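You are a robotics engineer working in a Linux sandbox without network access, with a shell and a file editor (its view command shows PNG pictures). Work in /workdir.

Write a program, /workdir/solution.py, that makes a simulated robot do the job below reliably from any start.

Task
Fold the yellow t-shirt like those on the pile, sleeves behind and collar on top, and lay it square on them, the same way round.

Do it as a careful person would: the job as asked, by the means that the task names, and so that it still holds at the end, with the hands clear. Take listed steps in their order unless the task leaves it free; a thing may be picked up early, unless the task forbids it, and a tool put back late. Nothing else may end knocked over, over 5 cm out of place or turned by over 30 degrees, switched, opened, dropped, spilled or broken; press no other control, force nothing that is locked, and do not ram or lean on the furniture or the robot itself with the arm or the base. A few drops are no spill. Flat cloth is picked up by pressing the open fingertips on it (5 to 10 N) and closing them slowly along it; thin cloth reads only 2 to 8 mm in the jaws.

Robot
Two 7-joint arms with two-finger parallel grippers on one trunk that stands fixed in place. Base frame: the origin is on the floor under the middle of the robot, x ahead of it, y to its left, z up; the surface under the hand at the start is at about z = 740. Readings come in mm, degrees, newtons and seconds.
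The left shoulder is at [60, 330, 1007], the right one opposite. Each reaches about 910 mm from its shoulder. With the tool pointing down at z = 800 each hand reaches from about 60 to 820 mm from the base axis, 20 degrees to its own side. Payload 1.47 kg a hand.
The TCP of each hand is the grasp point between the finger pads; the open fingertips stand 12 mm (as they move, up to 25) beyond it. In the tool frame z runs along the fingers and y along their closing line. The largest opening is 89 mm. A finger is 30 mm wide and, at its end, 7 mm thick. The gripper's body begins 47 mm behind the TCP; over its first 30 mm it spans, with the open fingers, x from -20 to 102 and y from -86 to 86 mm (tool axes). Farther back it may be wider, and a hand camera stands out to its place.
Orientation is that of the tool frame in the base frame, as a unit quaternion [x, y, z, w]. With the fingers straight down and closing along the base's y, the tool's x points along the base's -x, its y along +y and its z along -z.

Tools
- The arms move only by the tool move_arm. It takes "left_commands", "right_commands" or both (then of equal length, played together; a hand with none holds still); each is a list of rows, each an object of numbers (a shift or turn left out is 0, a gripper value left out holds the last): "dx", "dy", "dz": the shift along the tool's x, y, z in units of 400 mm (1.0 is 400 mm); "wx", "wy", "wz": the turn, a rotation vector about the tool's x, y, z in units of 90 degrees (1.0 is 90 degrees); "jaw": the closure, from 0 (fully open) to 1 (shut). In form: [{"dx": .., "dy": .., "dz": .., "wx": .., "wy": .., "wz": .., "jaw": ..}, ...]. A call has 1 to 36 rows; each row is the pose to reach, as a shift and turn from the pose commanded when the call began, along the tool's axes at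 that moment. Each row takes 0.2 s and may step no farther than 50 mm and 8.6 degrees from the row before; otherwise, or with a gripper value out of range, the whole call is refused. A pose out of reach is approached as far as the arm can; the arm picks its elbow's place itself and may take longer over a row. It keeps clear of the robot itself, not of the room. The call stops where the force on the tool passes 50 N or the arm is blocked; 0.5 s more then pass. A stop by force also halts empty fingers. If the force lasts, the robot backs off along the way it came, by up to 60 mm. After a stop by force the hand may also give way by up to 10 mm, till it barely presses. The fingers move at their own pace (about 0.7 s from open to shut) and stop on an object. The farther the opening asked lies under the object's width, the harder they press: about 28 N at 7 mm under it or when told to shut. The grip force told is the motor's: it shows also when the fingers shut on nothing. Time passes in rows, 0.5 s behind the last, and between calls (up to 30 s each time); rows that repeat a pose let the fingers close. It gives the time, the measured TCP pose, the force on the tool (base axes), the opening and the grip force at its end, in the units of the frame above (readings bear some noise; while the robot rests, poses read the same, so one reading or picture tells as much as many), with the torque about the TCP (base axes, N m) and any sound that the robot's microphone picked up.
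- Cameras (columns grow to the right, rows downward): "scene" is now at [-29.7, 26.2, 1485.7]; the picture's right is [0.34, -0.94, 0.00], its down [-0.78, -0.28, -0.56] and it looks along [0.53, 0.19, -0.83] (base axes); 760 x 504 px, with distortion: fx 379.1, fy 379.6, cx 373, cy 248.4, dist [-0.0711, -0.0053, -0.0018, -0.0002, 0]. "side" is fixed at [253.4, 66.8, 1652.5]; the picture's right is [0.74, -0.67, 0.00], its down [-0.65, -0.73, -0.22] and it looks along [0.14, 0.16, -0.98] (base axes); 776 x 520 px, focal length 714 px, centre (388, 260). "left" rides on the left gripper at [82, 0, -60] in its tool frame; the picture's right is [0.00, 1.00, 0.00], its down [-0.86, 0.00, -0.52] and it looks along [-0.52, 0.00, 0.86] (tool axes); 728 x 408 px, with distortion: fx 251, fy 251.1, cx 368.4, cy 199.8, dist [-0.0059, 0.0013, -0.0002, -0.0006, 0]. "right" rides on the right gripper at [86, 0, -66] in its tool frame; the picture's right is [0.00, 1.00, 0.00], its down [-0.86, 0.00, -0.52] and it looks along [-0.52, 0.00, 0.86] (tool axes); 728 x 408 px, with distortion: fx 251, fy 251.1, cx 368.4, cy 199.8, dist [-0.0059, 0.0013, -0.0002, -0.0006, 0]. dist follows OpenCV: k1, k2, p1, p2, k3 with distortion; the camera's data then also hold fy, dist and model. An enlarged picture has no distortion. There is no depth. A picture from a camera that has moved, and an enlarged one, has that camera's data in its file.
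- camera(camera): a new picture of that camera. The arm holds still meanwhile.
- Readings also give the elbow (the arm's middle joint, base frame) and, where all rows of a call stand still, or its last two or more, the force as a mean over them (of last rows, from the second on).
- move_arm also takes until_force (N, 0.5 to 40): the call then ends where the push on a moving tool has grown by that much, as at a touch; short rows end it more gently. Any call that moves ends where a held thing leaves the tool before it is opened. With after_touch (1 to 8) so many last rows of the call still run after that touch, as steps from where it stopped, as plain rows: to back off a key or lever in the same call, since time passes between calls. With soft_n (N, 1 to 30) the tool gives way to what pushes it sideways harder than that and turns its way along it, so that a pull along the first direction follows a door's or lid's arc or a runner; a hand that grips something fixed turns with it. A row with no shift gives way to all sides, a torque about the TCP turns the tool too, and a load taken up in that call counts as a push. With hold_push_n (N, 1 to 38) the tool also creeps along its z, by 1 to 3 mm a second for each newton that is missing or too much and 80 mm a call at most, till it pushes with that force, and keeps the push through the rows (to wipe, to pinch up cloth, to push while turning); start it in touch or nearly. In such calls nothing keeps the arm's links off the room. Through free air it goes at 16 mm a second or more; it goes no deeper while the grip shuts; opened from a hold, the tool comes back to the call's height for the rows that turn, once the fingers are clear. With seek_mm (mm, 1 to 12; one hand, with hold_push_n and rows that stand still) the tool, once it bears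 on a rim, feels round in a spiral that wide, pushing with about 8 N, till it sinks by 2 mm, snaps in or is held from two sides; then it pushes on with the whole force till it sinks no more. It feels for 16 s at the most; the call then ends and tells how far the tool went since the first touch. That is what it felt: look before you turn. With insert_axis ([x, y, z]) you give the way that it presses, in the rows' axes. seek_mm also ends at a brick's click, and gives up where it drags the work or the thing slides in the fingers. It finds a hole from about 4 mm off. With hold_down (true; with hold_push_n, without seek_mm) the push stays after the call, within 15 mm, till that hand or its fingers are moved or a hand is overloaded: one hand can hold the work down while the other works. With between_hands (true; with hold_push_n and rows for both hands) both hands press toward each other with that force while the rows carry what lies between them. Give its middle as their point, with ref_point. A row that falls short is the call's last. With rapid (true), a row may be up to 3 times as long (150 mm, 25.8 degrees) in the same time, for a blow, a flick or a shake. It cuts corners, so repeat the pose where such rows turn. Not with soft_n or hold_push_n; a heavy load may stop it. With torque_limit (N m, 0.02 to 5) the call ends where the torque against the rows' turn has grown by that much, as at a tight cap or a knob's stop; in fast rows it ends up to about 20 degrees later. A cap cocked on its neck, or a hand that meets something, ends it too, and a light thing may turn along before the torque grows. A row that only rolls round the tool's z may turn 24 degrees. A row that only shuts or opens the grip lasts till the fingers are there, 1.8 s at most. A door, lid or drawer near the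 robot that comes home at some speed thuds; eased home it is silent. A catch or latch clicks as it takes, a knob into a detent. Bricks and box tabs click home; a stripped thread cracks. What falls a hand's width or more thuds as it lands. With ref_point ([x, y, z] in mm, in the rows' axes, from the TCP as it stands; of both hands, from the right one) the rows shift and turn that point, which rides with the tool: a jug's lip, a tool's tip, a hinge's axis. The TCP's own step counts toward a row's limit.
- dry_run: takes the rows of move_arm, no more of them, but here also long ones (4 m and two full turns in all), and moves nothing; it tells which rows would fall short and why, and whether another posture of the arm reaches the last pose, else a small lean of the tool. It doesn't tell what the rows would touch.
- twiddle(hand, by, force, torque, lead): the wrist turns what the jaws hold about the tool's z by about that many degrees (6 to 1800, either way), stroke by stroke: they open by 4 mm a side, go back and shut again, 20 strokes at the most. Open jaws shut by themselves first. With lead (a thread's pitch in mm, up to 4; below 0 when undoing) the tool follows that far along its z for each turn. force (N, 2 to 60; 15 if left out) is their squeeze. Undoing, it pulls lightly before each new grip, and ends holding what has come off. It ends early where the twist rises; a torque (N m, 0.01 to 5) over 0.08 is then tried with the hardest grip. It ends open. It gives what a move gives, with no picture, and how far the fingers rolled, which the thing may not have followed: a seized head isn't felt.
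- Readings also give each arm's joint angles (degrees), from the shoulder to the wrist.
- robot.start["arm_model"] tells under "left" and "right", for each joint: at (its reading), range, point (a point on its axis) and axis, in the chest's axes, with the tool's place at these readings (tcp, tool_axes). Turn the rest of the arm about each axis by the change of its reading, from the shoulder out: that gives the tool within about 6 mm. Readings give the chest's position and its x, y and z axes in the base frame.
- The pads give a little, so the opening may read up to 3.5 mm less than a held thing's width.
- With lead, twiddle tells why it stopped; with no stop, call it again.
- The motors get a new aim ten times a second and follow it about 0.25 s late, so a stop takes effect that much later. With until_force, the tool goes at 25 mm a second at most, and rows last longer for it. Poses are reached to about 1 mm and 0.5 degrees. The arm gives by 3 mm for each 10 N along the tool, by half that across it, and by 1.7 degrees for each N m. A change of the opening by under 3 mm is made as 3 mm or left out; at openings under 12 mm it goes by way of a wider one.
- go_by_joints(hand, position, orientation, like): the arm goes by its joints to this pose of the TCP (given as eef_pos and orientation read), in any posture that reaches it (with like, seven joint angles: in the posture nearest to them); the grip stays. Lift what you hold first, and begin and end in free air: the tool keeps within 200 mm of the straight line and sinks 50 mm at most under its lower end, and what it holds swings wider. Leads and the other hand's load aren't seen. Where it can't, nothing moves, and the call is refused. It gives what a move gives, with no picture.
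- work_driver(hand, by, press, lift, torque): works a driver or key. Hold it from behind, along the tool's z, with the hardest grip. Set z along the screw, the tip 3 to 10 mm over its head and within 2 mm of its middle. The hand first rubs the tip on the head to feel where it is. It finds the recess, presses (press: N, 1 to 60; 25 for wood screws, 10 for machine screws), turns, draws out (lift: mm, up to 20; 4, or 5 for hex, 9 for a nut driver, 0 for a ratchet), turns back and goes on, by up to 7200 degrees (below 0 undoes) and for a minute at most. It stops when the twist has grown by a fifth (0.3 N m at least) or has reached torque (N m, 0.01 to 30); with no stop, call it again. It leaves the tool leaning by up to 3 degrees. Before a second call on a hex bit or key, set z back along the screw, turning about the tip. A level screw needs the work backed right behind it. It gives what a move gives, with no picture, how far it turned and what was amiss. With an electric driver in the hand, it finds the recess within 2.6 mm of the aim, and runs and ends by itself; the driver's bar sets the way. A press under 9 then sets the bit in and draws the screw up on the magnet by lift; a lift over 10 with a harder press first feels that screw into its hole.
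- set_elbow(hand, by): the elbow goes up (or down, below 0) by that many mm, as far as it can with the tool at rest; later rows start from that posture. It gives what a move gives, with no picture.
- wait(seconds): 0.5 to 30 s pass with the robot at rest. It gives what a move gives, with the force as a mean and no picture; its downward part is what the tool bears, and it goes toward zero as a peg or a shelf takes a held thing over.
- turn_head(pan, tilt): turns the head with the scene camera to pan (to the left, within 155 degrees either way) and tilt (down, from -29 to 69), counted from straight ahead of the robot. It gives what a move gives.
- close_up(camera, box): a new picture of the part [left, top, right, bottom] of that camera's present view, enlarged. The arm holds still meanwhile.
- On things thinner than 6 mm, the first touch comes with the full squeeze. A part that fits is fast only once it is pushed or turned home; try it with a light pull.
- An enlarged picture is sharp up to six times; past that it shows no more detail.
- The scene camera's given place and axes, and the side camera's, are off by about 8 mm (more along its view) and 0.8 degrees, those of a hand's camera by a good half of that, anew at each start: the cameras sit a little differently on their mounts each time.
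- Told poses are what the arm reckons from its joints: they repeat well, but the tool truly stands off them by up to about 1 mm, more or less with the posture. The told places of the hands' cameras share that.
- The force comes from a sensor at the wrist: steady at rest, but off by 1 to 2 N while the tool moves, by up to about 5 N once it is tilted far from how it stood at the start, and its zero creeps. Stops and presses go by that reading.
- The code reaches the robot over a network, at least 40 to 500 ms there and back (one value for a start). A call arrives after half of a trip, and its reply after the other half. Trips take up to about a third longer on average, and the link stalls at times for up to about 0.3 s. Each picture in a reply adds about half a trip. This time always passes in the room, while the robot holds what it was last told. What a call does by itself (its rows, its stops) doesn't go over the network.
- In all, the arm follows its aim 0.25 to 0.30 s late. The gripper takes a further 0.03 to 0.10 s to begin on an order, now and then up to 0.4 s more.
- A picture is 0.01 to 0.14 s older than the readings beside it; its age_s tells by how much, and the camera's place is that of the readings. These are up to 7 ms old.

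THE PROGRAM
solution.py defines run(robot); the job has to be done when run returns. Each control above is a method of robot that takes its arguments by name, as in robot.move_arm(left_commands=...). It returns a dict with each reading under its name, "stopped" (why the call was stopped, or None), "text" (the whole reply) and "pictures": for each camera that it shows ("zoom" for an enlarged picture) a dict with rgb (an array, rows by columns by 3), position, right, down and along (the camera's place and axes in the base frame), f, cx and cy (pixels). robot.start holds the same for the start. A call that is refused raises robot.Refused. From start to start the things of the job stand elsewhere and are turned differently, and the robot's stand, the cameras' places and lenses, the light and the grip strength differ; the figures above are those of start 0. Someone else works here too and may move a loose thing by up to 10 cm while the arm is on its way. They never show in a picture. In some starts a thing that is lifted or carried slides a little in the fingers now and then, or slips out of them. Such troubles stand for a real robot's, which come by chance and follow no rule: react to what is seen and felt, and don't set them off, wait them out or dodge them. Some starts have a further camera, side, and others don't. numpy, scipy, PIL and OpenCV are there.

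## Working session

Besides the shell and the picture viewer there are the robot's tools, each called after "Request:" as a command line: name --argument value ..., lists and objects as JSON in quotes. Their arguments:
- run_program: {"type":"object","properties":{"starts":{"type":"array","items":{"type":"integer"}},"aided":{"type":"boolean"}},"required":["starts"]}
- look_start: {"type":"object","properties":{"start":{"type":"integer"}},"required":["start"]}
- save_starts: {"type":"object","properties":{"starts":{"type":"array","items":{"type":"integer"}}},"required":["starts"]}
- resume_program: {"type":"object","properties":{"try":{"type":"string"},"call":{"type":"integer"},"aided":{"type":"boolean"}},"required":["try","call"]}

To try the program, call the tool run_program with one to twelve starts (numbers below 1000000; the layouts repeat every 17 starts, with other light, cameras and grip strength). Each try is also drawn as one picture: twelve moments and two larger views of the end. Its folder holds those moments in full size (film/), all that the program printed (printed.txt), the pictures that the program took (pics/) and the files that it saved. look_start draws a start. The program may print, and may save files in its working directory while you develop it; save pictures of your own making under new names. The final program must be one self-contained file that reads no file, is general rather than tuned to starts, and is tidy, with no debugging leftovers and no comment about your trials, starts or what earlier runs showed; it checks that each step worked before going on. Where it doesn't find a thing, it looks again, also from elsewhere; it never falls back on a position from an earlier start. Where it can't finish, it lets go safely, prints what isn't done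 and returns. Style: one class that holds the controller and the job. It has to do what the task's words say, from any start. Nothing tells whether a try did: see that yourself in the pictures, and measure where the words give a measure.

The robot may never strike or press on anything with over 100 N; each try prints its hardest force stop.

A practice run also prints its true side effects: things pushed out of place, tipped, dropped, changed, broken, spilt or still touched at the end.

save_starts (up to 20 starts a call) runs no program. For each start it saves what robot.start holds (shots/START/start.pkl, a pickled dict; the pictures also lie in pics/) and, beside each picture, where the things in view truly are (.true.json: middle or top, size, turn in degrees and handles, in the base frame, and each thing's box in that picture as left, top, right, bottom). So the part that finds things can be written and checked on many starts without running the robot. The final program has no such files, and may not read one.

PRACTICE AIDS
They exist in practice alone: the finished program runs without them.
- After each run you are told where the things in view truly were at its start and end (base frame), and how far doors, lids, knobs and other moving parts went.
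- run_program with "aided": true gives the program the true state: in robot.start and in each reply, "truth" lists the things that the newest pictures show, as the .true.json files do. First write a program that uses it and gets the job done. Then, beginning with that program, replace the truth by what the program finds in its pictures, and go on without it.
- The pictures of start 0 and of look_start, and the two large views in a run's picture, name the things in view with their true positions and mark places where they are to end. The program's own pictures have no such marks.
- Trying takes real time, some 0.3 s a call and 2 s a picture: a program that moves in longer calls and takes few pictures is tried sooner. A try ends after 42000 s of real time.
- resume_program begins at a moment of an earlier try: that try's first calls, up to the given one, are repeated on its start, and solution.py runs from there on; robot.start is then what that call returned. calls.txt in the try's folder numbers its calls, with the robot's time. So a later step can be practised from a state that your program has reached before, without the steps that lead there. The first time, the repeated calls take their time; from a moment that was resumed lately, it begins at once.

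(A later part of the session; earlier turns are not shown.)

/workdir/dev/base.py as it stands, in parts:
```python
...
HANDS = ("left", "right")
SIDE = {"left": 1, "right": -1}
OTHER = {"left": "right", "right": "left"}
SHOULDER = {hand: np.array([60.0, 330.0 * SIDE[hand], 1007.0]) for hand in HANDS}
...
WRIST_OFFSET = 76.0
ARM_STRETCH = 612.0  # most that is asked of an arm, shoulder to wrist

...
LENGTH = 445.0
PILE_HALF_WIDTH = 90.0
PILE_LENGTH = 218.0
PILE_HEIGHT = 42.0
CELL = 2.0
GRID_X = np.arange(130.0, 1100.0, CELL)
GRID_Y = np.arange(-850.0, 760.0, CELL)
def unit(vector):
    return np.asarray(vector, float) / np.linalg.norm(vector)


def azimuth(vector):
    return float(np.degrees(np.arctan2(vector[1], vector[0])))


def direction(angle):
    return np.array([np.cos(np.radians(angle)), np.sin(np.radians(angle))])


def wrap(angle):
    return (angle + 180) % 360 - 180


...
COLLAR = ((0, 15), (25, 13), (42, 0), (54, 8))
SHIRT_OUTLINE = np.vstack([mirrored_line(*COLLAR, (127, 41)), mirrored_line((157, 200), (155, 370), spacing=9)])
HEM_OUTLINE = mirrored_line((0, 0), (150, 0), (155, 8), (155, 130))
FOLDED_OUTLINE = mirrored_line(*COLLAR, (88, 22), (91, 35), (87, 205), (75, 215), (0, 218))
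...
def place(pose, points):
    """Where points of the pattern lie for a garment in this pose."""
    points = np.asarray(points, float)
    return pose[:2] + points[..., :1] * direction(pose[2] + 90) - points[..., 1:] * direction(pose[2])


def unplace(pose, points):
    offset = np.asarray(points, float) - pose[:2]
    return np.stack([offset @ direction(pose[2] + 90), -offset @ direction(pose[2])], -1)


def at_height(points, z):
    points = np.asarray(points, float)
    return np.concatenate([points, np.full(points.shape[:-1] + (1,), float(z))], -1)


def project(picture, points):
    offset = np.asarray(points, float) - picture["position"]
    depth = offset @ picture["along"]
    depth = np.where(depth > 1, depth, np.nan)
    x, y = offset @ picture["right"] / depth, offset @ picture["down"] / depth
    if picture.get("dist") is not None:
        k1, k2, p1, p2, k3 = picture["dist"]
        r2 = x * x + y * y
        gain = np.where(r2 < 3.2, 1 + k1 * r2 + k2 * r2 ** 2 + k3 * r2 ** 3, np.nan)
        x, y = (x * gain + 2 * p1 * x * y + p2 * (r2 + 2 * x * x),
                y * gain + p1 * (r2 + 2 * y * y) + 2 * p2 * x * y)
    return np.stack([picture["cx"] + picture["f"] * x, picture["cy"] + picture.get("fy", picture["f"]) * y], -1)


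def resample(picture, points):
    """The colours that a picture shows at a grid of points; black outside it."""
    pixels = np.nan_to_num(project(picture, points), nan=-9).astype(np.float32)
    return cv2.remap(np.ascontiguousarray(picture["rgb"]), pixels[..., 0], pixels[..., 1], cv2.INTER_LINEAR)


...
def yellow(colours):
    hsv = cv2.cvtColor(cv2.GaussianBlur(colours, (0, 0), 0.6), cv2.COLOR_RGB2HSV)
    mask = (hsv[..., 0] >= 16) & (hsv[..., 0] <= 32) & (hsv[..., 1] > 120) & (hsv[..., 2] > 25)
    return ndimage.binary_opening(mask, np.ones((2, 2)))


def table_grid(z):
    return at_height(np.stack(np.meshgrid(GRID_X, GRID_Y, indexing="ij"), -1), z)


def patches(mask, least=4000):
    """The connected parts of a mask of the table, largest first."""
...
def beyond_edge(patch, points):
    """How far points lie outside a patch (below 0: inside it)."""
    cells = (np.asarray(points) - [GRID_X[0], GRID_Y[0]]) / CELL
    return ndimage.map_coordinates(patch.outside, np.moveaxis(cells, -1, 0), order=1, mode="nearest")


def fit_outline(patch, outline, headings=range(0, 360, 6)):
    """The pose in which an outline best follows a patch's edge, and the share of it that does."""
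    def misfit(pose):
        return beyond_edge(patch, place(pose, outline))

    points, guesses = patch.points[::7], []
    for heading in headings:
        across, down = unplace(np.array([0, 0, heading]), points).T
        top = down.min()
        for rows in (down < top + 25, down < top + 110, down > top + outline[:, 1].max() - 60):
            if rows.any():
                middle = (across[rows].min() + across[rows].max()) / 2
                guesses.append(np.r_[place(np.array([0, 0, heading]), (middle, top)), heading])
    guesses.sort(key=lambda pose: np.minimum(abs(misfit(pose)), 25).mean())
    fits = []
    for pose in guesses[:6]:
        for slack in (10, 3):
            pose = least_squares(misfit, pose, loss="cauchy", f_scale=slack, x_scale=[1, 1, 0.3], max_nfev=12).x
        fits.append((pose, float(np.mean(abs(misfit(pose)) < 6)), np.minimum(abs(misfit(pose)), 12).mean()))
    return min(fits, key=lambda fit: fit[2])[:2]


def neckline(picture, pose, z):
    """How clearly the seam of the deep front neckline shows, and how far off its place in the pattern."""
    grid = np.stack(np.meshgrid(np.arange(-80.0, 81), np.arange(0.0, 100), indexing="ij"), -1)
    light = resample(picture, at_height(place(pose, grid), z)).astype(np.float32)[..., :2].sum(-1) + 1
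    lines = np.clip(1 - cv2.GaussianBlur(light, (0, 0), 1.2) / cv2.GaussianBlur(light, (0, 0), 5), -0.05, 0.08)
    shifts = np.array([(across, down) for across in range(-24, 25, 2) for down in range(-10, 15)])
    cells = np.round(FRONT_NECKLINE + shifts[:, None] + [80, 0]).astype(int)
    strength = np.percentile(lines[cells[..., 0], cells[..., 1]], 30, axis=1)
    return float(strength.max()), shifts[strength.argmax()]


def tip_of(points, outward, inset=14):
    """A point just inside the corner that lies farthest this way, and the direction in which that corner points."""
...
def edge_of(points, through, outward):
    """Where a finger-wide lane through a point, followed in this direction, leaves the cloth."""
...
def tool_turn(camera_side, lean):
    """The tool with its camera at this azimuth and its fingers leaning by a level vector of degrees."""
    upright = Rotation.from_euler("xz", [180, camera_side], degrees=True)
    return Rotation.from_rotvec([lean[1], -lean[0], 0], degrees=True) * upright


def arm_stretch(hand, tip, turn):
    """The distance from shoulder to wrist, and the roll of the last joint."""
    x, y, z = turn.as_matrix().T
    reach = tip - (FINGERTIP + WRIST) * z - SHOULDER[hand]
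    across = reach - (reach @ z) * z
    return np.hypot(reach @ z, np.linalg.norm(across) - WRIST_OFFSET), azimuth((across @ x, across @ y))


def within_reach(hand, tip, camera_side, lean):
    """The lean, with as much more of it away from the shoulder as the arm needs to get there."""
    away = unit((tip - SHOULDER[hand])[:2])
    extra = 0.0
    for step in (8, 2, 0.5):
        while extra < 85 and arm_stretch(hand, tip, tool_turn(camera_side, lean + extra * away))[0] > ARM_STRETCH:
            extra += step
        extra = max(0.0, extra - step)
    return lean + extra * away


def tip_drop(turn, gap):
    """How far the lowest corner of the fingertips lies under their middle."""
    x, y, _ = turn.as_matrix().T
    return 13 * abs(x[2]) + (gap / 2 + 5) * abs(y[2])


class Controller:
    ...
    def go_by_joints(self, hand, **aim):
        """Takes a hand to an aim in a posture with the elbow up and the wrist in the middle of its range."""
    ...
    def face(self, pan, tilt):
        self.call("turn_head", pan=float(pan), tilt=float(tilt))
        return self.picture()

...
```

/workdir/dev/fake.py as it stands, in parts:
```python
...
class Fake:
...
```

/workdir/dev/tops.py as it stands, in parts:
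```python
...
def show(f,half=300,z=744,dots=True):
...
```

View /workdir/dev/view/m.png

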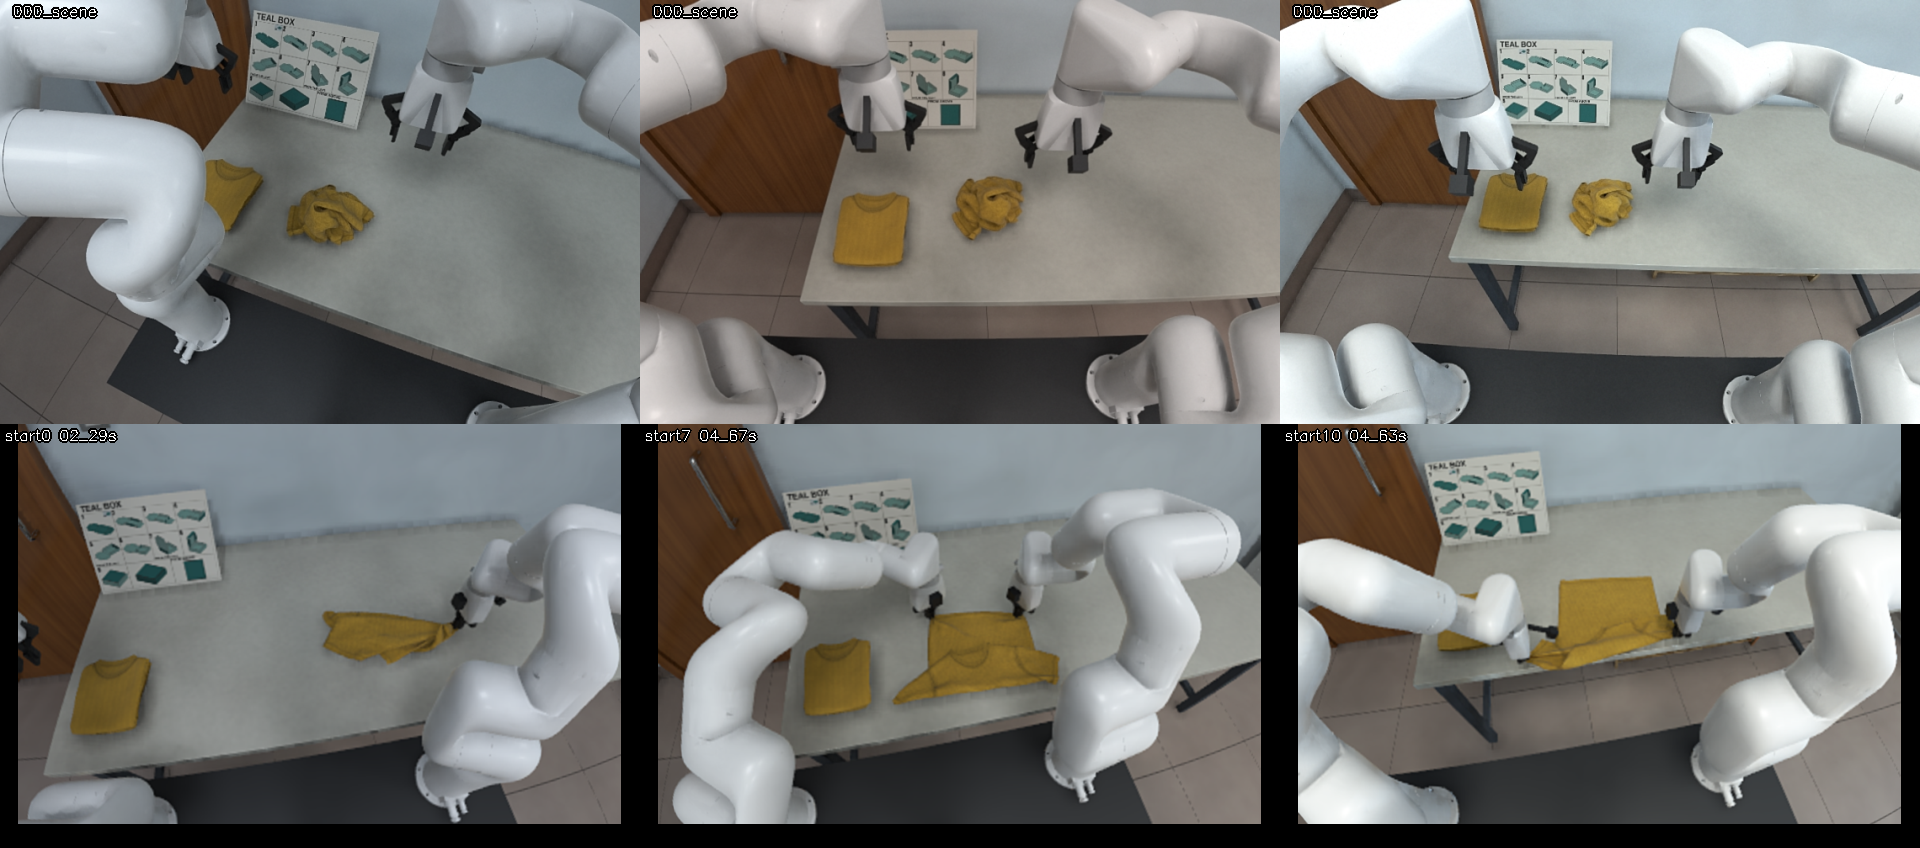

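```bash
cd /workdir; python3 - <<'EOF'
s=open('dev/base.py').read()
old=s[s.index('def fit_outline'):s.index('def neckline')]
new='''def fit_outline(patch, outline, headings=range(0, 360, 6), near=None, foot=None):
    """The pose in which an outline best follows a patch's edge, and the share of it that does.

    For a thick thing, foot tells where the points under the outline show.
    """
    def misfit(pose):
        points = place(pose, outline)
        off = beyond_edge(patch, points)
        return off if foot is None else np.maximum(off, beyond_edge(patch, foot(points)))

    points, guesses = patch.points[::7], [] if near is None else [near]
    for heading in headings:
        across, down = unplace(np.array([0, 0, heading]), points).T
        top = down.min()
        for rows in (down < top + 25, down < top + 110, down > top + outline[:, 1].max() - 60):
            if rows.any():
                middle = (across[rows].min() + across[rows].max()) / 2
                guesses.append(np.r_[place(np.array([0, 0, heading]), (middle, top)), heading])
    guesses.sort(key=lambda pose: np.minimum(abs(misfit(pose)), 25).mean())
    fits = []
    for pose in guesses[:6]:
        for slack in (10, 3):
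            pose = least_squares(misfit, pose, loss="cauchy", f_scale=slack, x_scale=[1, 1, 0.3], max_nfev=12).x
        fits.append((pose, float(np.mean(abs(misfit(pose)) < 6)), np.minimum(abs(misfit(pose)), 12).mean()))
    return min(fits, key=lambda fit: fit[2])[:2]


'''
open('dev/base.py','w').write(s.replace(old,new))
EOF
cat > dev/job.py <<'EOF'
from base import *

PARK = {"left": dict(xy=(330, 500), z=260, side=20.0, lean=(0, 0)),
        "right": dict(xy=(330, -620), z=260, side=-20.0, lean=(0, 0))}
FOLD_ACROSS = 88.0
FOLD_DOWN = 226.0


class Job(Controller):
    V = {}

    def trace(self, *words):
        pass

    # ---- looking ----

    def find_pile(self, picture, near=None):
        """The pose of the pile's top shirt, or None."""
        eye, top = picture["position"], self.table + PILE_HEIGHT - 6

        def foot(points):
            return eye[:2] + (points - eye[:2]) * (eye[2] - top) / (eye[2] - self.table - 10)

        best = None
        for patch in patches(yellow(resample(picture, table_grid(top))), 25000):
            if near is not None and beyond_edge(patch, place(near, [(0, PILE_LENGTH / 2)]))[0] > 60:
                continue
            turns = [range(a - 42, a + 43, 6) for a in (0, 90, 180, 270)] if near is None else [near[2] + np.arange(-30, 31, 6)]
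            for headings in turns:
                pose, share = fit_outline(patch, FOLDED_OUTLINE, headings, near, foot)
                score = share + (10 * min(neckline(picture, pose, top + 4)[0], 0.03) if near is None else 0)
                if share > 0.75 and (best is None or score > best[0]):
                    best = score, pose
        return None if best is None else best[1]

    def find_front_edge(self, picture):
        """How far ahead the table begins."""
        colours = resample(picture, table_grid(self.table))[:, (GRID_Y > -250) & (GRID_Y < self.pile[1])]
        lab = cv2.cvtColor(cv2.GaussianBlur(colours, (0, 0), 0.8), cv2.COLOR_RGB2LAB).astype(float)
        change = np.percentile(np.linalg.norm((lab[6:] - lab[:-6]) * [1, 3, 3], axis=-1), 30, axis=1)
        ahead = GRID_X[3:-3]
        change[ahead > place(self.pile, FOLDED_OUTLINE)[:, 0].min()] = 0
        return ahead[change > 0.5 * change.max()].max() + 2

    def look(self, name=""):
        """The loose shirt as a patch of the table, or None; keeps track of the pile."""
        picture = self.picture([(x, y, self.table) for x in (self.front - 40, self.front + 620)
                                for y in (self.lane - 480, self.pile[1] + 170)])
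        pile = self.find_pile(picture, self.pile)
        if pile is not None:
            self.pile = pile
        grid = table_grid(self.table + 4)
        eye = picture["position"]
        hidden = np.zeros(grid.shape[:2], np.uint8)
        rim = place(self.pile, [(across * (PILE_HALF_WIDTH + 12), down) for across in (-1, 1) for down in (-14, PILE_LENGTH + 12)])
        rim = np.vstack([rim, eye[:2] + (rim - eye[:2]) * (eye[2] - self.table) / (eye[2] - self.table - PILE_HEIGHT)])
        cv2.fillConvexPoly(hidden, cv2.convexHull(((rim - grid[0, 0, :2]) / CELL)[:, ::-1].astype(np.int32)), 1)
        on_table = (grid[..., 0] > self.front - 40) & (grid[..., 0] < self.front + 700) & (grid[..., 1] < self.pile[1] + 130)
        found = patches(yellow(resample(picture, grid)) & on_table & (hidden == 0))
        self.trace("look", name, picture)
        return found[0] if found else None

    def shows_front(self, pose, z):
        picture = self.picture(at_height(place(pose, [(a, d) for a in (-130, 130) for d in (-40, 150)]), z))
        strength, shift = neckline(picture, pose, z)
        self.trace("look", "neck", picture)
        self.trace("neckline", round(strength, 3), shift)
        return strength > 0.025

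    # ---- handling cloth ----

    def park(self, *first, hands=HANDS):
        return self.go(*first, {"step": 130, **{hand: PARK[hand] for hand in hands}})

    def grip_for(self, hand, xy, outward, tilt, side, slack):
        """The camera's side and the lean with which a hand closes along a direction, its outer finger lower."""
        tip = np.r_[xy, self.table + 6]
        choices = sorted((abs(off) + 0.8 * abs(lean) + 0.25 * abs(wrap(outward + off + flip - side)), off, flip, lean)
                         for off in range(-slack, slack + 1, 5) for flip in (90, -90) for lean in range(-20, 51, 5))
        for _, off, flip, lean in choices:
            camera_side = outward + off + flip
            lean = lean * direction(camera_side) - tilt * direction(outward + off)
            stretch, roll = arm_stretch(hand, tip, tool_turn(camera_side, lean))
            if stretch <= ARM_STRETCH and abs(roll) < 140:
                return dict(side=camera_side, lean=lean)
        return dict(side=azimuth(tip - SHOULDER[hand]), lean=(0, 0))

    def pinch(self, spots, gap=26, tilt=6, thickness=6, over=80, push=7, slack=40):
        """Pinches the cloth; spots gives each hand its place, its outer finger's side and its camera's best side."""
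        above = {hand: dict(self.grip_for(hand, xy, outward, tilt, side, slack), xy=xy, z=over, gap=gap)
                 for hand, (xy, outward, side) in spots.items()}
        self.trace("pinch", {hand: (np.round(a["xy"]), round(a["side"]), np.round(a["lean"])) for hand, a in above.items()})
        self.go({"step": 130, **above}, {"step": 50, **{hand: dict(z=thickness + 3) for hand in spots}})
        if max(np.linalg.norm(self.tip(hand)[:2] - above[hand]["xy"]) for hand in spots) > 12:
            return False
        self.go(*({hand: dict(xy=self.aim[hand]["xy"] + 0.6 * (-1) ** k * direction(self.aim[hand]["side"]), gap=gap * share)
                   for hand in spots} for k, share in enumerate((1, 1, 1, 1, 0.7, 0.4, 0.15, 0, 0, 0))), hold_push_n=push)
        self.trace("pinched", {hand: round(self.aim[hand]["z"], 1) for hand in spots})
        return self.holds(*spots)

    def letting_go(self, hands, sweep=(0, 0), start=None):
        """The legs that open the hands, brush the held edge flat and lift clear."""
        aims = {hand: (start or self.aim)[hand] for hand in hands}
        legs = [{hand: dict(gap=22, z=aims[hand]["z"] + rise) for hand in hands} for rise in (0.7, 1.5)]
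        if np.any(sweep):
            legs.append({"step": 20, **{hand: dict(xy=aims[hand]["xy"] + sweep) for hand in hands}})
        return legs + [{"step": 45, **{hand: dict(z=aims[hand]["z"] + 70) for hand in hands}}]

    def pair(self, middle, width, z, bearing=90, **more):
        """Aims for both hands, with the left one in this direction from the right."""
        return {hand: dict(xy=np.asarray(middle) + SIDE[hand] * width / 2 * direction(bearing), z=z,
                           **{key: value[hand] if isinstance(value, dict) else value for key, value in more.items()})
                for hand in HANDS}

    def width(self):
        return float(np.linalg.norm(self.tip("left") - self.tip("right")))

    def raised(self, hands, by):
        return {hand: dict(z=self.aim[hand]["z"] + by) for hand in hands}

    def turn_over(self, targets, z, lean=(0, 0)):
        """Carries what the hands hold in an arc to these places."""
        starts = {hand: self.aim[hand] for hand in targets}
        way = max(np.linalg.norm(targets[hand] - starts[hand]["xy"]) for hand in targets)
        count = max(4, int(np.ceil(way * 1.5 / 42)))
        legs = []
        for k in range(1, count + 1):
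            along, up = (1 - np.cos(np.pi * k / count)) / 2, np.sin(np.pi * k / count)
            legs.append({hand: dict(xy=aim["xy"] + (targets[hand] - aim["xy"]) * along,
                                    z=aim["z"] + (z - aim["z"]) * k / count + 0.38 * way * up,
                                    lean=aim["lean"] + np.asarray(lean) * k / count) for hand, aim in starts.items()})
        self.go(*legs)
        return self.holds(*targets)

    # ---- spreading ----

    def draw_out(self, cloth):
        """Takes the corner that sticks out farthest and lays the shirt out behind it."""
        middle = cloth.points.mean(0)
        xy, way = tip_of(cloth.points, unit(cloth.points[np.argmax(np.linalg.norm(cloth.points - middle, axis=1))] - middle), 12)
        if not self.pinch({"left": (xy, way + 90, -60)}, gap=20, tilt=0, thickness=12, over=130, slack=90):
            return False
        start, end = np.array([max(self.front, 330), -380]), np.array([max(self.front, 330) + 340, 75])
        self.go(self.raised(["left"], 90), {"step": 100, "left": dict(xy=start, z=530, side=-100, lean=(0, 0))}, {"rows": 1},
                {"step": 60, "left": dict(xy=start + 0.5 * (end - start), z=280, side=-115, lean=(0, 0))},
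                {"step": 60, "left": dict(xy=end, z=20, side=-125, lean=(0, 0))})
        return self.holds("left")

    def take_far_corner(self, hand, cloth, outward):
        xy, way = tip_of(cloth.points, outward)
        return self.pinch({hand: (xy, way + 90, -90)}, gap=24, tilt=0, thickness=8, slack=90)

    def hang(self, length, free_end, width=None):
        """Lifts the shirt in both hands, over the place where its free end is to come down."""
        x = max(free_end - 75, 215)
        lean = (-max(0, (330 - x) / 5), 0)
        self.go(self.raised(HANDS, 50),
                {"step": 85, **self.pair((x, self.lane), width or self.width() - 10, length + 25, side=self.sides, lean=lean)})
        if width is None and self.holds(*HANDS):
            self.go({"step": 5, **self.pair((x, self.lane), max(self.width() + 10, 495), length + 25)}, until_force=2.0)
        self.trace("hang", round(self.width()))
        return self.holds(*HANDS)

    def lay(self, length, free_end):
        """Lays the hanging shirt down, away from the robot, drawing its free end smooth."""
        width, x0, x1 = self.width() - 4, self.aim["left"]["xy"][0], free_end + length
        self.go({"step": 48, **self.pair((x0 + 0.42 * (x1 - x0), self.lane), width, 0.64 * length, lean=(0, 0))},
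                {"step": 48, **self.pair((x1 - 18, self.lane), width, 32, lean=(-20, 0))},
                self.pair((x1, self.lane), width, 6, lean=(-20, 0)))
        return self.holds(*HANDS)

    def take_hem(self, cloth, hem, swapped=False):
        corners = [place(hem, (across, 60)) for across in (-136, 136)]
        corners.sort(key=lambda xy: -xy[0] if swapped else -xy[1])
        edges = [edge_of(cloth.points, xy, hem[2]) for xy in corners]
        if any(edge is None for edge in edges):
            return False
        side = 0 if swapped else -90
        held = self.pinch({hand: (edge - self.V.get("hem_inset", 5) * direction(hem[2]), hem[2], side) for hand, edge in zip(HANDS, edges)})
        turn = 90 - azimuth(self.tip("left") - self.tip("right"))
        self.sides = {hand: self.aim[hand]["side"] + turn for hand in HANDS}
        return held

    def swap_hands(self, width):
        """Lays the hem down pointing at the robot, so that each hand can take the other's corner."""
        x = max(self.front + 175, 480)
        sides = {hand: self.aim[hand]["side"] for hand in HANDS}

        def at(y, z, turn):
            return self.pair((x, y), width, z, 90 + turn, side={hand: sides[hand] + turn for hand in HANDS}, lean=(0, 0))

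        self.go(self.raised(HANDS, 50), {"step": 85, **at(-230, LENGTH + 10, 0)}, {"step": 60, **at(-210, 330, 50)},
                {"step": 60, **at(-100, 140, 70)}, {"step": 50, **at(0, 30, 90)}, at(20, 6, 90))
        self.park(*self.letting_go(HANDS, sweep=np.array([0, 25])))
        cloth = self.look("swap")
        if cloth is None:
            return False
        return self.take_hem(cloth, np.array([x, 30, 90]), swapped=True)

    def spread_out(self):
        """Gets the shirt to lie flat on its front, collar to the robot and hem in the hands; gives its pose."""
        collar_end, hem_end = max(self.front - 5, 275), max(self.front + 40, 330)
        by_hem, cloth = None, self.look("heap")
        for turn in range(self.V.get("turns", 9)):
            held = [hand for hand in HANDS if self.holds(hand)]
            self.trace("turn", turn, held, by_hem)
            if cloth is None:
                return None
            if len(held) == 2:
                length, free_end = (LENGTH - 15, collar_end) if by_hem else (350, hem_end)
                if self.hang(length, free_end, by_hem):
                    self.trace("hanging")
                    self.lay(length, free_end)
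                cloth = self.look("laid")
                if cloth is None or not self.holds(*HANDS):
                    by_hem = None
                    continue
                pose, flat = fit_outline(cloth, SHIRT_OUTLINE, range(150, 211, 6))
                hem, square = fit_outline(cloth, HEM_OUTLINE, range(138, 223, 6))
                self.trace("fits", np.round(pose), round(flat, 2), np.round(hem), round(square, 2))
                if flat > 0.72 and by_hem:
                    if not self.shows_front(pose, self.table + 4):
                        return pose
                    self.swap_hands(by_hem)
                    by_hem = self.width() + 10
                elif square > 0.78:
                    self.go(*self.letting_go(HANDS))
                    self.take_hem(cloth, hem)
                    by_hem = self.width() + 10
                else:
                    by_hem, xy = None, tip_of(cloth.points, direction(180))[0]
                    hand = min(HANDS, key=lambda hand: np.linalg.norm(self.tip(hand)[:2] - xy))
                    self.go(*self.letting_go([hand]))
                    self.take_far_corner(hand, cloth, direction(180))
                    self.sides = {hand: -90 for hand in HANDS}
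            elif len(held) == 1 and self.V.get("_rope"):
                self.V["_rope"] = False
                away = np.linalg.norm(cloth.points - self.tip(held[0])[:2], axis=1)
                self.take_far_corner(OTHER[held[0]], cloth, unit(cloth.points[away.argmax()] - self.tip(held[0])[:2]))
                by_hem, self.sides = None, {hand: -90 for hand in HANDS}
            else:
                if turn:
                    self.park(*self.letting_go(HANDS))
                    cloth = self.look("again")
                hem, square = fit_outline(cloth, HEM_OUTLINE)
                if square > 0.85 and abs(wrap(hem[2] - 180)) < 60:
                    self.take_hem(cloth, hem)
                    by_hem = self.width() + 10
                elif square > 0.85 and abs(wrap(hem[2] - 90)) < 30:
                    self.take_hem(cloth, hem, swapped=True)
                    by_hem = self.width() + 10
                else:
                    self.V["_rope"] = self.draw_out(cloth)
                    cloth = self.look("rope")
        return None

    # ---- folding ----

    def fold_in(self, hand, cloth, pose, rows, slant, z, name):
        """Pinches what lies farthest out on a hand's side within these rows of the pattern, and folds it in."""
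        across, down = unplace(pose, cloth.points).T
        sign = -SIDE[hand]
        outward = pose[2] + sign * (90 + slant)
        points = cloth.points[(down > rows[0]) & (down < rows[1])]
        reach = points @ direction(outward)
        edge = edge_of(points, points[reach > reach.max() - 14].mean(0), outward)
        inward = -sign * direction(pose[2] + 90)
        if not self.pinch({hand: (edge - 5 * direction(outward), outward, 0)}):
            self.go(*self.letting_go([hand]))
            return False
        beyond = sign * unplace(pose, self.aim[hand]["xy"])[0] - self.V.get("anchor", 8) - FOLD_ACROSS
        self.trace("fold", name, round(beyond))
        held = self.turn_over({hand: self.aim[hand]["xy"] + inward * (2 * beyond + self.V.get("anchor", 8) - 4)}, z, -25 * inward)
        self.go(*self.letting_go([hand], sweep=inward * self.V.get("sweep", 30)))
        return held

    def fold_sides(self, pose):
        if self.V.get("hem_first"):
            for hand in HANDS:
                sign = -SIDE[hand]
                inward = -sign * direction(pose[2] + 90)
                beyond = sign * unplace(pose, self.aim[hand]["xy"])[0] - FOLD_ACROSS
                self.turn_over({hand: self.aim[hand]["xy"] + inward * (2 * beyond - 4) + 6 * direction(pose[2])}, 10)
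                self.park(*self.letting_go([hand], sweep=inward * 20), hands=[hand])
        else:
            self.park(*self.letting_go(HANDS, sweep=-direction(pose[2]) * self.V.get("sweep", 30)))
        cloth = self.look("flat")
        if not self.V.get("hem_first"):
            pose = fit_outline(cloth, SHIRT_OUTLINE, [], near=pose)[0]
        for hand, z in zip(HANDS, (11, 16)):
            self.fold_in(hand, cloth, pose, (40, 205), 25, z, "sleeve")
            if not self.V.get("hem_first"):
                across, down = unplace(pose, cloth.points).T
                end = np.percentile(down[-SIDE[hand] * across > 110], 99.5)
                self.fold_in(hand, cloth, pose, (end - 42, end - 4), 0, 10, "hem")
            self.park(hands=[hand])
            cloth = self.look("side_" + hand)
        return cloth, pose

    def fold_in_half(self, cloth, pose):
        across, down = unplace(pose, cloth.points).T
        top = np.percentile(down[abs(across) < 60], 0.3)
        spots, ends = {}, {}
        for hand in HANDS:
            sign = -SIDE[hand]
            ends[hand] = np.percentile(down[abs(sign * across - 68) < 12], 99.5)
            edge = edge_of(cloth.points, place(pose, (0, ends[hand] - 22)), pose[2] + sign * 90)
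            spots[hand] = (edge - 9 * direction(pose[2] + sign * 90), pose[2] + sign * 90, 0)
        if not self.pinch(spots, gap=34, tilt=10, thickness=12, slack=20):
            return False
        targets = {}
        for hand in HANDS:
            across, down = unplace(pose, self.aim[hand]["xy"])
            targets[hand] = place(pose, (across, 2 * (top + FOLD_DOWN) - down + 8))
        self.trace("half", round(top), ends)
        held = self.turn_over(targets, 22)
        self.park(*self.letting_go(HANDS))
        return held

    def take_end(self, cloth, pose, outward, gap, inset, tilt, thickness):
        across, down = unplace(pose, cloth.points).T
        rows = down < down.min() + 80 if abs(wrap(outward - pose[2])) < 90 else down > down.max() - 80
        low, high = np.percentile(across[rows], [0.5, 99.5])
        spots = {}
        for hand, at in zip(HANDS, (low + 26, high - 26)):
            edge = edge_of(cloth.points, place(pose, (at, 100)), outward)
            spots[hand] = (edge - inset * direction(outward), outward, self.V.get("sides", {"left": 90, "right": -90})[hand])
        return self.pinch(spots, gap=gap, tilt=tilt, thickness=thickness, slack=0, push=self.V.get("push", 8)), np.ptp(down)

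    def stack(self, cloth, pose):
        how = self.V.get("carry", "fold")
        gap = self.V.get("gap", 40)
        held, length = self.take_end(cloth, pose, pose[2] + (180 if how == "fold" else 0), gap, gap / 2 - 9, self.V.get("tilt", 12), 20 if how != "strip" else 12)
        if not held:
            return False
        self.trace("hands")
        width, sides = self.width(), {hand: self.aim[hand]["side"] for hand in HANDS}
        middle = (self.aim["left"]["xy"] + self.aim["right"]["xy"]) / 2
        hanging = length - (22 if how == "fold" else 35)
        toward = direction(pose[2]) * (1 if how == "fold" else -1)
        clear = hanging + PILE_HEIGHT + 30
        self.go({"step": 35, **self.pair(middle + 0.3 * hanging * toward, width, 0.55 * hanging)},
                {"step": 35, **self.pair(middle + 0.75 * hanging * toward, width, hanging, lean=(0, 0))},
                {"step": 35, **self.pair(middle + 0.75 * hanging * toward, width, clear, lean=(0, 0))})
        self.trace("hanging")
        pile = self.pile
        ahead = direction(pile[2])

        def at(down, z, lean=0):
            return {"step": 32, **self.pair(place(pile, (0, down)), width, PILE_HEIGHT + z, pile[2] + 90, lean=lean * ahead,
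                                            side={hand: sides[hand] + wrap(pile[2] - pose[2] + 180) for hand in HANDS})}

        if how == "fold":
            self.go(at(-25, clear - PILE_HEIGHT), {"rows": 1})
            self.trace("hanging")
            self.go(at(-25, hanging - 18), at(0.4 * hanging, 0.66 * hanging, 10), at(hanging - 16, 40, 30), at(hanging, 12, 30))
            sweep = -ahead
        elif how == "collar":
            self.go(at(length + 20, clear - PILE_HEIGHT), {"rows": 1})
            self.trace("hanging")
            self.go(at(length + 20, hanging - 18), at(length - 0.4 * hanging, 0.66 * hanging, -10), at(51, 40, -30), at(35, 12, -30))
            sweep = ahead
        else:
            top = FOLD_DOWN - 35
            self.go(at(-20, clear - PILE_HEIGHT), {"rows": 1})
            self.trace("hanging")
            self.go(at(-20, hanging - 15), at(120, top + 125), at(FOLD_DOWN + 35, top + 15), at(FOLD_DOWN - 30, top - 25),
                    at(90, 85, -20), at(35, 14, -30))
            sweep = ahead
        self.trace("hanging")
        self.park(*self.letting_go(HANDS, sweep=sweep * self.V.get("last_sweep", 0)))
        return True

    def get_ready(self):
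        self.go_by_joints("right", xy=(480, -480), z=135)
        self.go_by_joints("left", xy=(600, 200), z=165)
        self.face(0, 55)
        self.calibrate()
        self.park()
        picture = self.picture()
        self.pile = self.find_pile(picture)
        self.front = self.find_front_edge(picture)
        self.lane = min(place(self.pile, FOLDED_OUTLINE)[:, 1].min() - 280, 0)
        self.trace("look", "survey", picture)
        self.trace("ready", self.mount.round(2), self.pile.round(1), self.front, self.lane)

    def work(self):
        self.get_ready()
        pose = self.spread_out()
        if pose is None:
            return
        cloth, pose = self.fold_sides(pose)
        if self.V.get("carry") != "strip":
            self.fold_in_half(cloth, pose)
            cloth = self.look("half")
        self.stack(cloth, pose)
        self.trace("look", "placed", self.picture(at_height(place(self.pile, [(a, d) for a in (-200, 200) for d in (-80, 320)]), self.table + 50)))
EOF
cat > dev/devtools.py <<'EOF'
import os, pickle, time
from job import *
np.set_printoptions(precision=1, suppress=True, linewidth=200)
def log(*a):
    with open('log.txt','a') as f: f.write(' '.join(str(x) for x in a)+'\n')
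class Traced:
    n=0; k=0; t0=None; hand_pics=True
    def call(s,control,**kw):
        t0=time.time(); s.t0=s.t0 or t0; s.n+=1; truth=s.state.get('truth')
        try: r=super().call(control,**kw)
        except s.robot.Refused as e: log(f'#{s.n} {control} REFUSED {e}'); raise
        if not r.get('truth'): s.state['truth']=truth
        if control in('close_up','camera'): return r
        extra=[l[:230] for l in r['text'].split('\n') if l and not l.startswith(('t:','left_','right_','chest','head','left joints','right joints','taken')) and l!=r.get('stopped')]
        log(f'#{s.n} {control} rows {max(len(kw.get(h+"_commands",[])) for h in HANDS)} wall {time.time()-t0:.0f}/{time.time()-s.t0:.0f} t={r.get("t")}',*(['STOP',str(r['stopped'])[:200]] if r.get('stopped') else []),*extra)
        for h in HANDS:
            if h+'_commands' in kw or kw.get('hand')==h:
                log('     ',h[0],s.tip(h)-[0,0,740],'F',r[h+'_force'],'gap',r[h+'_finger_gap'],r[h+'_gripper_force'],'q',np.round(r[h+'_joint angles']).astype(int).tolist())
        return r
    def go(s,*a,**k):
        ok=super().go(*a,**k)
        if not ok and not k: log('   NOT THERE')
        return ok
    def save(s,name,p):
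        s.k+=1; pickle.dump((p,s.state.get('truth'),{k:v for k,v in s.state.items() if k not in('pictures','arm_model','truth')}),open(f'v{s.k:02d}_{name}.pkl','wb')); log('   view',s.k,name)
    def trace(s,what,*a):
        if what=='look': return s.save(*a)
        if what=='hanging':
            mid=(s.tip('left')+s.tip('right'))/2; w=s.width()/2+110
            return s.save('hang',s.picture([[mid[0]+dx,mid[1]+dy,z] for dx in(-90,90) for dy in(-w,w) for z in(s.table,mid[2]+50)]))
        if what=='hands':
            mid=(s.tip('left')+s.tip('right'))/2
            return s.save('grip',s.picture([mid+[dx,dy,dz] for dx in(-60,60) for dy in(-120,120) for dz in(0,50)]))
        log('  ',what,*a)
EOF
cat > dev/ghost.py <<'EOF'
"""Runs the job's motions with made-up sightings of the cloth."""
from devtools import *
def polygon(P):
    m=np.zeros((len(GRID_X),len(GRID_Y)),np.uint8); cv2.fillPoly(m,[((np.array(P)-[GRID_X[0],GRID_Y[0]])/CELL)[:,::-1].round().astype(np.int32)],1); return patches(m>0)[0]
def sym(*h): return list(h)+[(-a,d) for a,d in h[::-1]]
T=sym(*COLLAR,(127,41),(240,103),(192,187),(157,180),(155,435))
class Ghost(Traced,Job):
    lays=0; necks=0; real=False
    def holds(s,*hands): return all(s.aim[h]['gap']==0 and s.took.get(h) for h in hands)
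    took={}
    def pinch(s,spots,**k):
        s.took=dict(s.took,**{h:True for h in spots}); return super().pinch(spots,**k)
    def shows_front(s,*a): s.necks+=1; return s.necks==1
    def trace(s,what,*a):
        if what not in('look','hanging','hands'): log('  ',what,*a)
    def look(s,name=''):
        log('   look',name); l=s.aim['left']['xy']; r=s.aim['right']['xy']; pose=np.array([max(s.front-5,275),s.lane,180.])
        if name=='heap': c=place(s.pile,(-270,110)); return polygon([c+direction(a)*(125 if a==150 else 85) for a in range(0,360,15)])
        if name=='rope': return polygon([l,l+[-100,-300],l+[-280,-380],l+[-200,-120]])
        if name=='swap': x=max(s.front+175,480); return polygon([(x-155,32),(x+155,32),(x+155,-200),(x-155,-200)])
        if name=='laid':
            s.lays+=1
            if s.lays==1: return polygon([l,r,r+[-300,130]])
            if s.lays==2: return polygon(place(np.array([l[0]-340,s.lane,180]),sym((155,0),(155,270),(240,270),(240,340))))
            return polygon(place(pose,T))
        if name in('flat','side_left'): return polygon(place(pose,T))
        return polygon(place(pose,sym(*COLLAR,(90,25),(90,435 if name=='side_right' else 228))))
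EOF
cat > dev/t_ghost.py <<'EOF'
import sys,os,json; sys.path[:0]=['/workdir/dev']; os.makedirs('/tmp/f',exist_ok=True); os.chdir('/tmp/f'); open('log.txt','w')
from ghost import *; import fake
class G(Ghost):
    def calibrate(s): pass
    def find_pile(s,p,near=None): c=[x for x in s.state['truth'] if 'folded' in x['name']][0]['centre']; return np.array([c[0]+103,c[1],1.])
    def find_front_edge(s,p): return s.pile[0]-295
for a in sys.argv[1:]:
    n,v=a.split(':',1); log('=====',a); g=G(fake.Fake(int(n))); g.V=json.loads(v); g.work()
EOF
python3 dev/t_ghost.py '7:{}' '10:{"hem_first":1,"carry":"collar"}' '0:{"carry":"strip"}' '0:{}' '10:{}'; grep -c . /tmp/f/log.txt; grep -E '=====|SHORT|REFUSED|NOT|pinch |turn' /tmp/f/log.txt | sed 's/array//g; s/np.float64//g' | cut -c1-190 | head -70; grep -B3 ===== /tmp/f/log.txt | grep -o 't=[0-9.]*'
```

```text
957
===== 7:{}
#3 turn_head rows 0 wall 0/0 t=0.0
   turn 0 [] None
   pinch {'left': (([293.,   0.]), 330, ([0., 0.]))}
   turn 1 ['left'] None
   pinch {'right': (([ 399., -295.]), -131, ([-0.,  0.]))}
   turn 2 ['left', 'right'] None
   pinch {'right': (([ 394., -269.]), 13, ([0., 0.]))}
   turn 3 ['left', 'right'] None
   pinch {'left': (([344., -21.]), 270, ([ 6., -0.])), 'right': (([ 344., -293.]), 270, ([ 6., -0.]))}
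   turn 4 ['left', 'right'] 282.0
   pinch {'left': (([616.,  28.]), 0, ([-0., -6.])), 'right': (([344.,  28.]), 0, ([-0., -6.]))}
   turn 5 ['left', 'right'] 282.0
   pinch {'left': (([413.,  59.]), -25, ([-3., -5.]))}
   pinch {'left': (([686.,  -6.]), 0, ([ 5., -6.]))}
   pinch {'right': (([ 413., -371.]), 385, ([-3.,  5.]))}
   pinch {'right': (([ 684., -308.]), 360, ([0., 6.]))}
   pinch {'left': (([686., -74.]), 0, ([ 10., -10.])), 'right': (([ 686., -238.]), 360, ([ 0., 10.]))}
   pinch {'left': (([492., -92.]), 450, ([-12.,   0.])), 'right': (([ 492., -220.]), 270, ([-12.,   0.]))}
#59 move_arm rows 13 wall 0/3 t=140.6 SHORT left [315. 275. 866.] 73 7 q [ 16. -67.  -1. 181. -14.  35. 117.] SHORT left [291. 275. 846.] 157 12 q [  24. -116.   -5.  181.  -18.   77.  117.]
#60 move_arm rows 11 wall 0/4 t=143.6 SHORT left [275. 275. 824.] 151 35 q [-167. -116.   -6.  181.  -29.  178. -104.] SHORT left [275. 275. 825.] 145 34 q [-169. -116.   -9.  181.  -28.  17
===== 10:{"hem_first":1,"carry":"collar"}
#3 turn_head rows 0 wall 0/0 t=0.0
   turn 0 [] None
   pinch {'left': (([493.,  50.]), 330, ([0., 0.]))}
   turn 1 ['left'] None
   pinch {'right': (([ 469., -295.]), -131, ([-0.,  0.]))}
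   turn 2 ['left', 'right'] None
   pinch {'right': (([ 504., -219.]), 13, ([0., 0.]))}
   turn 3 ['left', 'right'] None
   pinch {'left': (([454.,  31.]), 270, ([ 6., -0.])), 'right': (([ 454., -241.]), 270, ([ 6., -0.]))}
   turn 4 ['left', 'right'] 282.0
   pinch {'left': (([711.,  28.]), 0, ([ 5., -6.])), 'right': (([439.,  28.]), 0, ([-0., -6.]))}
   turn 5 ['left', 'right'] 282.042310273235
#33 move_arm rows 28 wall 1/3 t=80.4 SHORT left [798. -59. 773.] 8 0 q [ 26. 113.   5.  11. -11. -31. 125.] SHORT left [798. -62. 768.] 90 3 q [ 16. 117.  92.  28. -80. -36.  95.] SHORT left
   pinch {'left': (([533., 109.]), -25, ([-3., -5.]))}
#36 move_arm rows 6 wall 0/3 t=87.2 SHORT left [381. 403. 980.] 909 90 q [-175.   92.  -85.   -3. -174.  -95.   60.] SHORT left [432. 306. 936.] 940 106 q [-175.   96. -100.   -3. -175.  -95
#37 move_arm rows 10 wall 0/3 t=90.0 SHORT left [534. 111. 775.] 1003 165 q [-175.  114. -110.   -3. -175.  -95.  168.] SHORT left [533. 112. 775.] 957 169 q [-175.  118.  -87.   -3. -175.  
#38 move_arm rows 9 wall 0/3 t=92.6 SHORT left [533. 103. 806.] 1072 170 q [-175.   86. -111.   -3. -175.  -95.  175.] SHORT left [533.  81. 834.] 1011 166 q [-175.  112. -111.   -3. -175.  
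#39 move_arm rows 6 wall 0/3 t=94.6 SHORT left [ 530. -137.  780.] 1036 173 q [-175.  116. -108.   -3. -175.  -95.  175.] SHORT left [ 530. -137.  780.] 1024 174 q [-175.  118. -103.   -3. -
#40 move_arm rows 6 wall 0/4 t=96.6 SHORT left [496. -55. 879.] 1010 174 q [-175.  102.  -75.   -3. -175.  -95.  175.] SHORT left [462.  56. 908.] 987 168 q [-175.   77.  -77.   -3. -173.  -
   pinch {'right': (([ 533., -321.]), 385, ([-3.,  5.]))}
   pinch {'left': (([806., -24.]), 0, ([ 35., -10.])), 'right': (([ 806., -188.]), 360, ([15., 10.]))}
#46 move_arm rows 8 wall 0/4 t=110.2 SHORT left [407. 413. 997.] 909 93 q [-175.  118.  -92.   -3. -175.  -95.   80.] SHORT left [484. 327. 968.] 959 80 q [-175.  114.  -76.   -3. -175.  -95
#47 move_arm rows 10 wall 0/4 t=113.0 SHORT left [793. -20. 786.] 1337 145 q [-175.   51.  -86.   -3. -158.  -95.  175.] SHORT left [791. -20. 786.] 1192 172 q [-175.  118.  -72.   -3. -160.
#48 move_arm rows 13 wall 0/5 t=116.4 SHORT left [786. -20. 815.] 1225 176 q [-175.  118.  -86.   -3. -175.  -95.  173.] SHORT left [771. -20. 846.] 1304 143 q [-175.   70. -111.   -3. -175.
#49 move_arm rows 9 wall 0/5 t=119.0 SHORT left [440. -20. 793.] 930 178 q [-175.  107.  -74.   -3. -168.  -95.  175.] SHORT left [440. -20. 793.] 954 178 q [-175.  118. -128.   -3. -175.  -
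   pinch {'left': (([414., -42.]), 90, ([ 12., -10.])), 'right': (([ 416., -170.]), 270, ([12.,  0.]))}
#50 move_arm rows 7 wall 0/5 t=121.2 SHORT left [346. 392. 990.] 863 77 q [-175.  103.  -79.   -3. -175.  -95.   72.] SHORT left [362. 285. 955.] 866 89 q [-175.   95.  -89.   -3. -175.  -95
#51 move_arm rows 10 wall 0/6 t=124.0 SHORT left [409. -37. 794.] 946 107 q [-175.   96. -101.   -3. -175.  -95.  159.] SHORT left [409. -38. 794.] 889 98 q [-175.  114. -101.   -3. -175.  -
#52 move_arm rows 10 wall 0/6 t=126.8 SHORT left [429. -38. 818.] 960 109 q [-175.   98. -102.   -3. -175.  -95.  161.] SHORT left [448. -38. 845.] 924 97 q [-175.  116.  -99.   -3. -175.  -
#53 move_arm rows 14 wall 0/6 t=130.4 SHORT left [ 551.  -14. 1030.] 1051 106 q [-175.  115. -100.   -3. -175.  -95.  175.] SHORT left [ 542.   14. 1030.] 1021 94 q [-175.  118.  -79.   -3. 
#54 move_arm rows 13 wall 0/7 t=133.8 SHORT left [ 446.  325. 1006.] 935 83 q [-175.  110.  -73.   -3. -171.  -95.  161.] SHORT left [446. 325. 982.] 960 99 q [-175.   85.  -85.   -3. -171. 
#55 move_arm rows 11 wall 0/7 t=136.8 SHORT left [666. 329. 823.] 1175 106 q [-175.  101. -107.   -3. -175.  -95.  175.] SHORT left [666. 329. 824.] 1104 91 q [-175.  118.  -88.   -3. -175. 
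===== 0:{"carry":"strip"}
#3 turn_head rows 0 wall 0/0 t=0.0
   turn 0 [] None
   pinch {'left': (([293., 250.]), 330, ([0., 0.]))}
   turn 1 ['left'] None
   pinch {'right': (([ 399., -295.]), -131, ([-0.,  0.]))}
   turn 2 ['left', 'right'] None
   pinch {'right': (([ 394., -113.]), 13, ([0., 0.]))}
   turn 3 ['left', 'right'] None
   pinch {'left': (([344., 136.]), 270, ([ 6., -0.])), 'right': (([ 344., -136.]), 270, ([ 6., -0.]))}
   turn 4 ['left', 'right'] 282.0
   pinch {'left': (([616.,  28.]), 0, ([-0., -6.])), 'right': (([344.,  28.]), 0, ([-0., -6.]))}
   turn 5 ['left', 'right'] 282.0
   pinch {'left': (([413., 215.]), -25, ([-3., -5.]))}
   pinch {'left': (([684., 150.]), 0, ([ 0., -6.]))}
   pinch {'right': (([ 413., -215.]), 385, ([-3.,  5.]))}
t=143.6
t=136.8
t=136.8
t=144.6
```

```bash
cd /workdir; python3 - <<'EOF'
s=open('dev/base.py').read()
old=s[s.index('def within_reach'):s.index('def tip_drop')]
new='''def within_reach(hand, tip, camera_side, lean):
    """The lean, with as much more of it from or to the shoulder as the arm needs to get there."""
    def stretch(lean):
        return arm_stretch(hand, tip, tool_turn(camera_side, lean))[0]

    cramped = stretch(lean) < LEAST_STRETCH
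    way = unit((tip - SHOULDER[hand])[:2]) * (-1 if cramped else 1)
    extra = 0.0
    for step in (8, 2, 0.5):
        while extra < 85 and (stretch(lean + extra * way) < LEAST_STRETCH if cramped
                              else stretch(lean + extra * way) > MOST_STRETCH):
            extra += step
        extra = max(0.0, extra - step)
    return lean + extra * way


'''
s=s.replace(old,new).replace("ARM_STRETCH = 612.0  # most that is asked of an arm, shoulder to wrist","LEAST_STRETCH = 185.0  # of an arm, shoulder to wrist\nMOST_STRETCH = 612.0")
open('dev/base.py','w').write(s)
s=open('dev/job.py').read()
open('dev/job.py','w').write(s.replace("stretch <= ARM_STRETCH","LEAST_STRETCH <= stretch <= MOST_STRETCH"))
EOF
cat > solution.py <<'EOF'
import sys; sys.path.insert(0,'/workdir/dev')
from ghost import *
VAR={0:{},7:{},10:{},14:{'carry':'collar','hem_first':1},11:{'carry':'collar','hem_first':1},8:{'sides':{'left':90,'right':90}},1:{'carry':'strip'},13:{'carry':'strip'}}
class G(Ghost):
    def get_ready(s):
        super().get_ready()
        log('truth',[(x['centre'],x.get('yaw')) for x in s.state['truth']])
        c=Job.look(s,'heap').points.mean(0)
        s.go({'step':130,'right':dict(xy=c-[20,0],z=150,gap=70,side=20,lean=(0,0))},{'right':dict(z=30)},{'right':dict(z=28,gap=0)},{'right':dict(z=30)},{'right':dict(z=28)},{'right':dict(z=30)})
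        s.go({'step':100,'right':dict(z=430)},{'step':130,'right':dict(xy=(s.front+300,-800),side=-30)},{'step':100,'right':dict(z=110)},{'right':dict(z=112,gap=60)},{'right':dict(z=114)},{'step':100,'right':dict(z=300)})
        s.park()
def run(robot):
    g=G(robot); g.V=VAR[int(os.getcwd().split('start')[-1])]; g.work()
EOF
python3 dev/t_ghost.py '7:{}' '0:{}'; grep -c SHORT /tmp/f/log.txt; grep SHORT /tmp/f/log.txt | cut -c1-200 | head
```

```text
4
#59 move_arm rows 13 wall 0/3 t=140.6 SHORT right [317. 148. 866.] 0 9 q [ 73.  16.  -4. 118. -36.  41. 175.] SHORT right [294. 148. 846.] 0 19 q [ 80.  17.  -9. 121. -43.  40. 175.] SHORT right [286.
#60 move_arm rows 11 wall 0/4 t=143.6 SHORT right [278. 148. 824.] 0 22 q [ 85.  19. -12. 122. -43.  38. 175.] SHORT right [278. 148. 825.] 0 22 q [ 85.  19. -12. 122. -43.  38. 175.] SHORT right [278
#59 move_arm rows 13 wall 0/3 t=141.2 SHORT right [360. 392. 907.] 0 1 q [ 72.  50.  -1.  64. -27.  42. 175.] SHORT right [337. 392. 887.] 0 5 q [ 76.  52.  -5.  63. -28.  44. 175.] SHORT right [315. 
#60 move_arm rows 12 wall 0/4 t=144.4 SHORT right [277. 394. 826.] 0 13 q [ 86.  58. -11.  60. -29.  49. 175.] SHORT right [277. 394. 827.] 0 13 q [ 86.  58. -11.  60. -29.  49. 175.] SHORT right [277
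```

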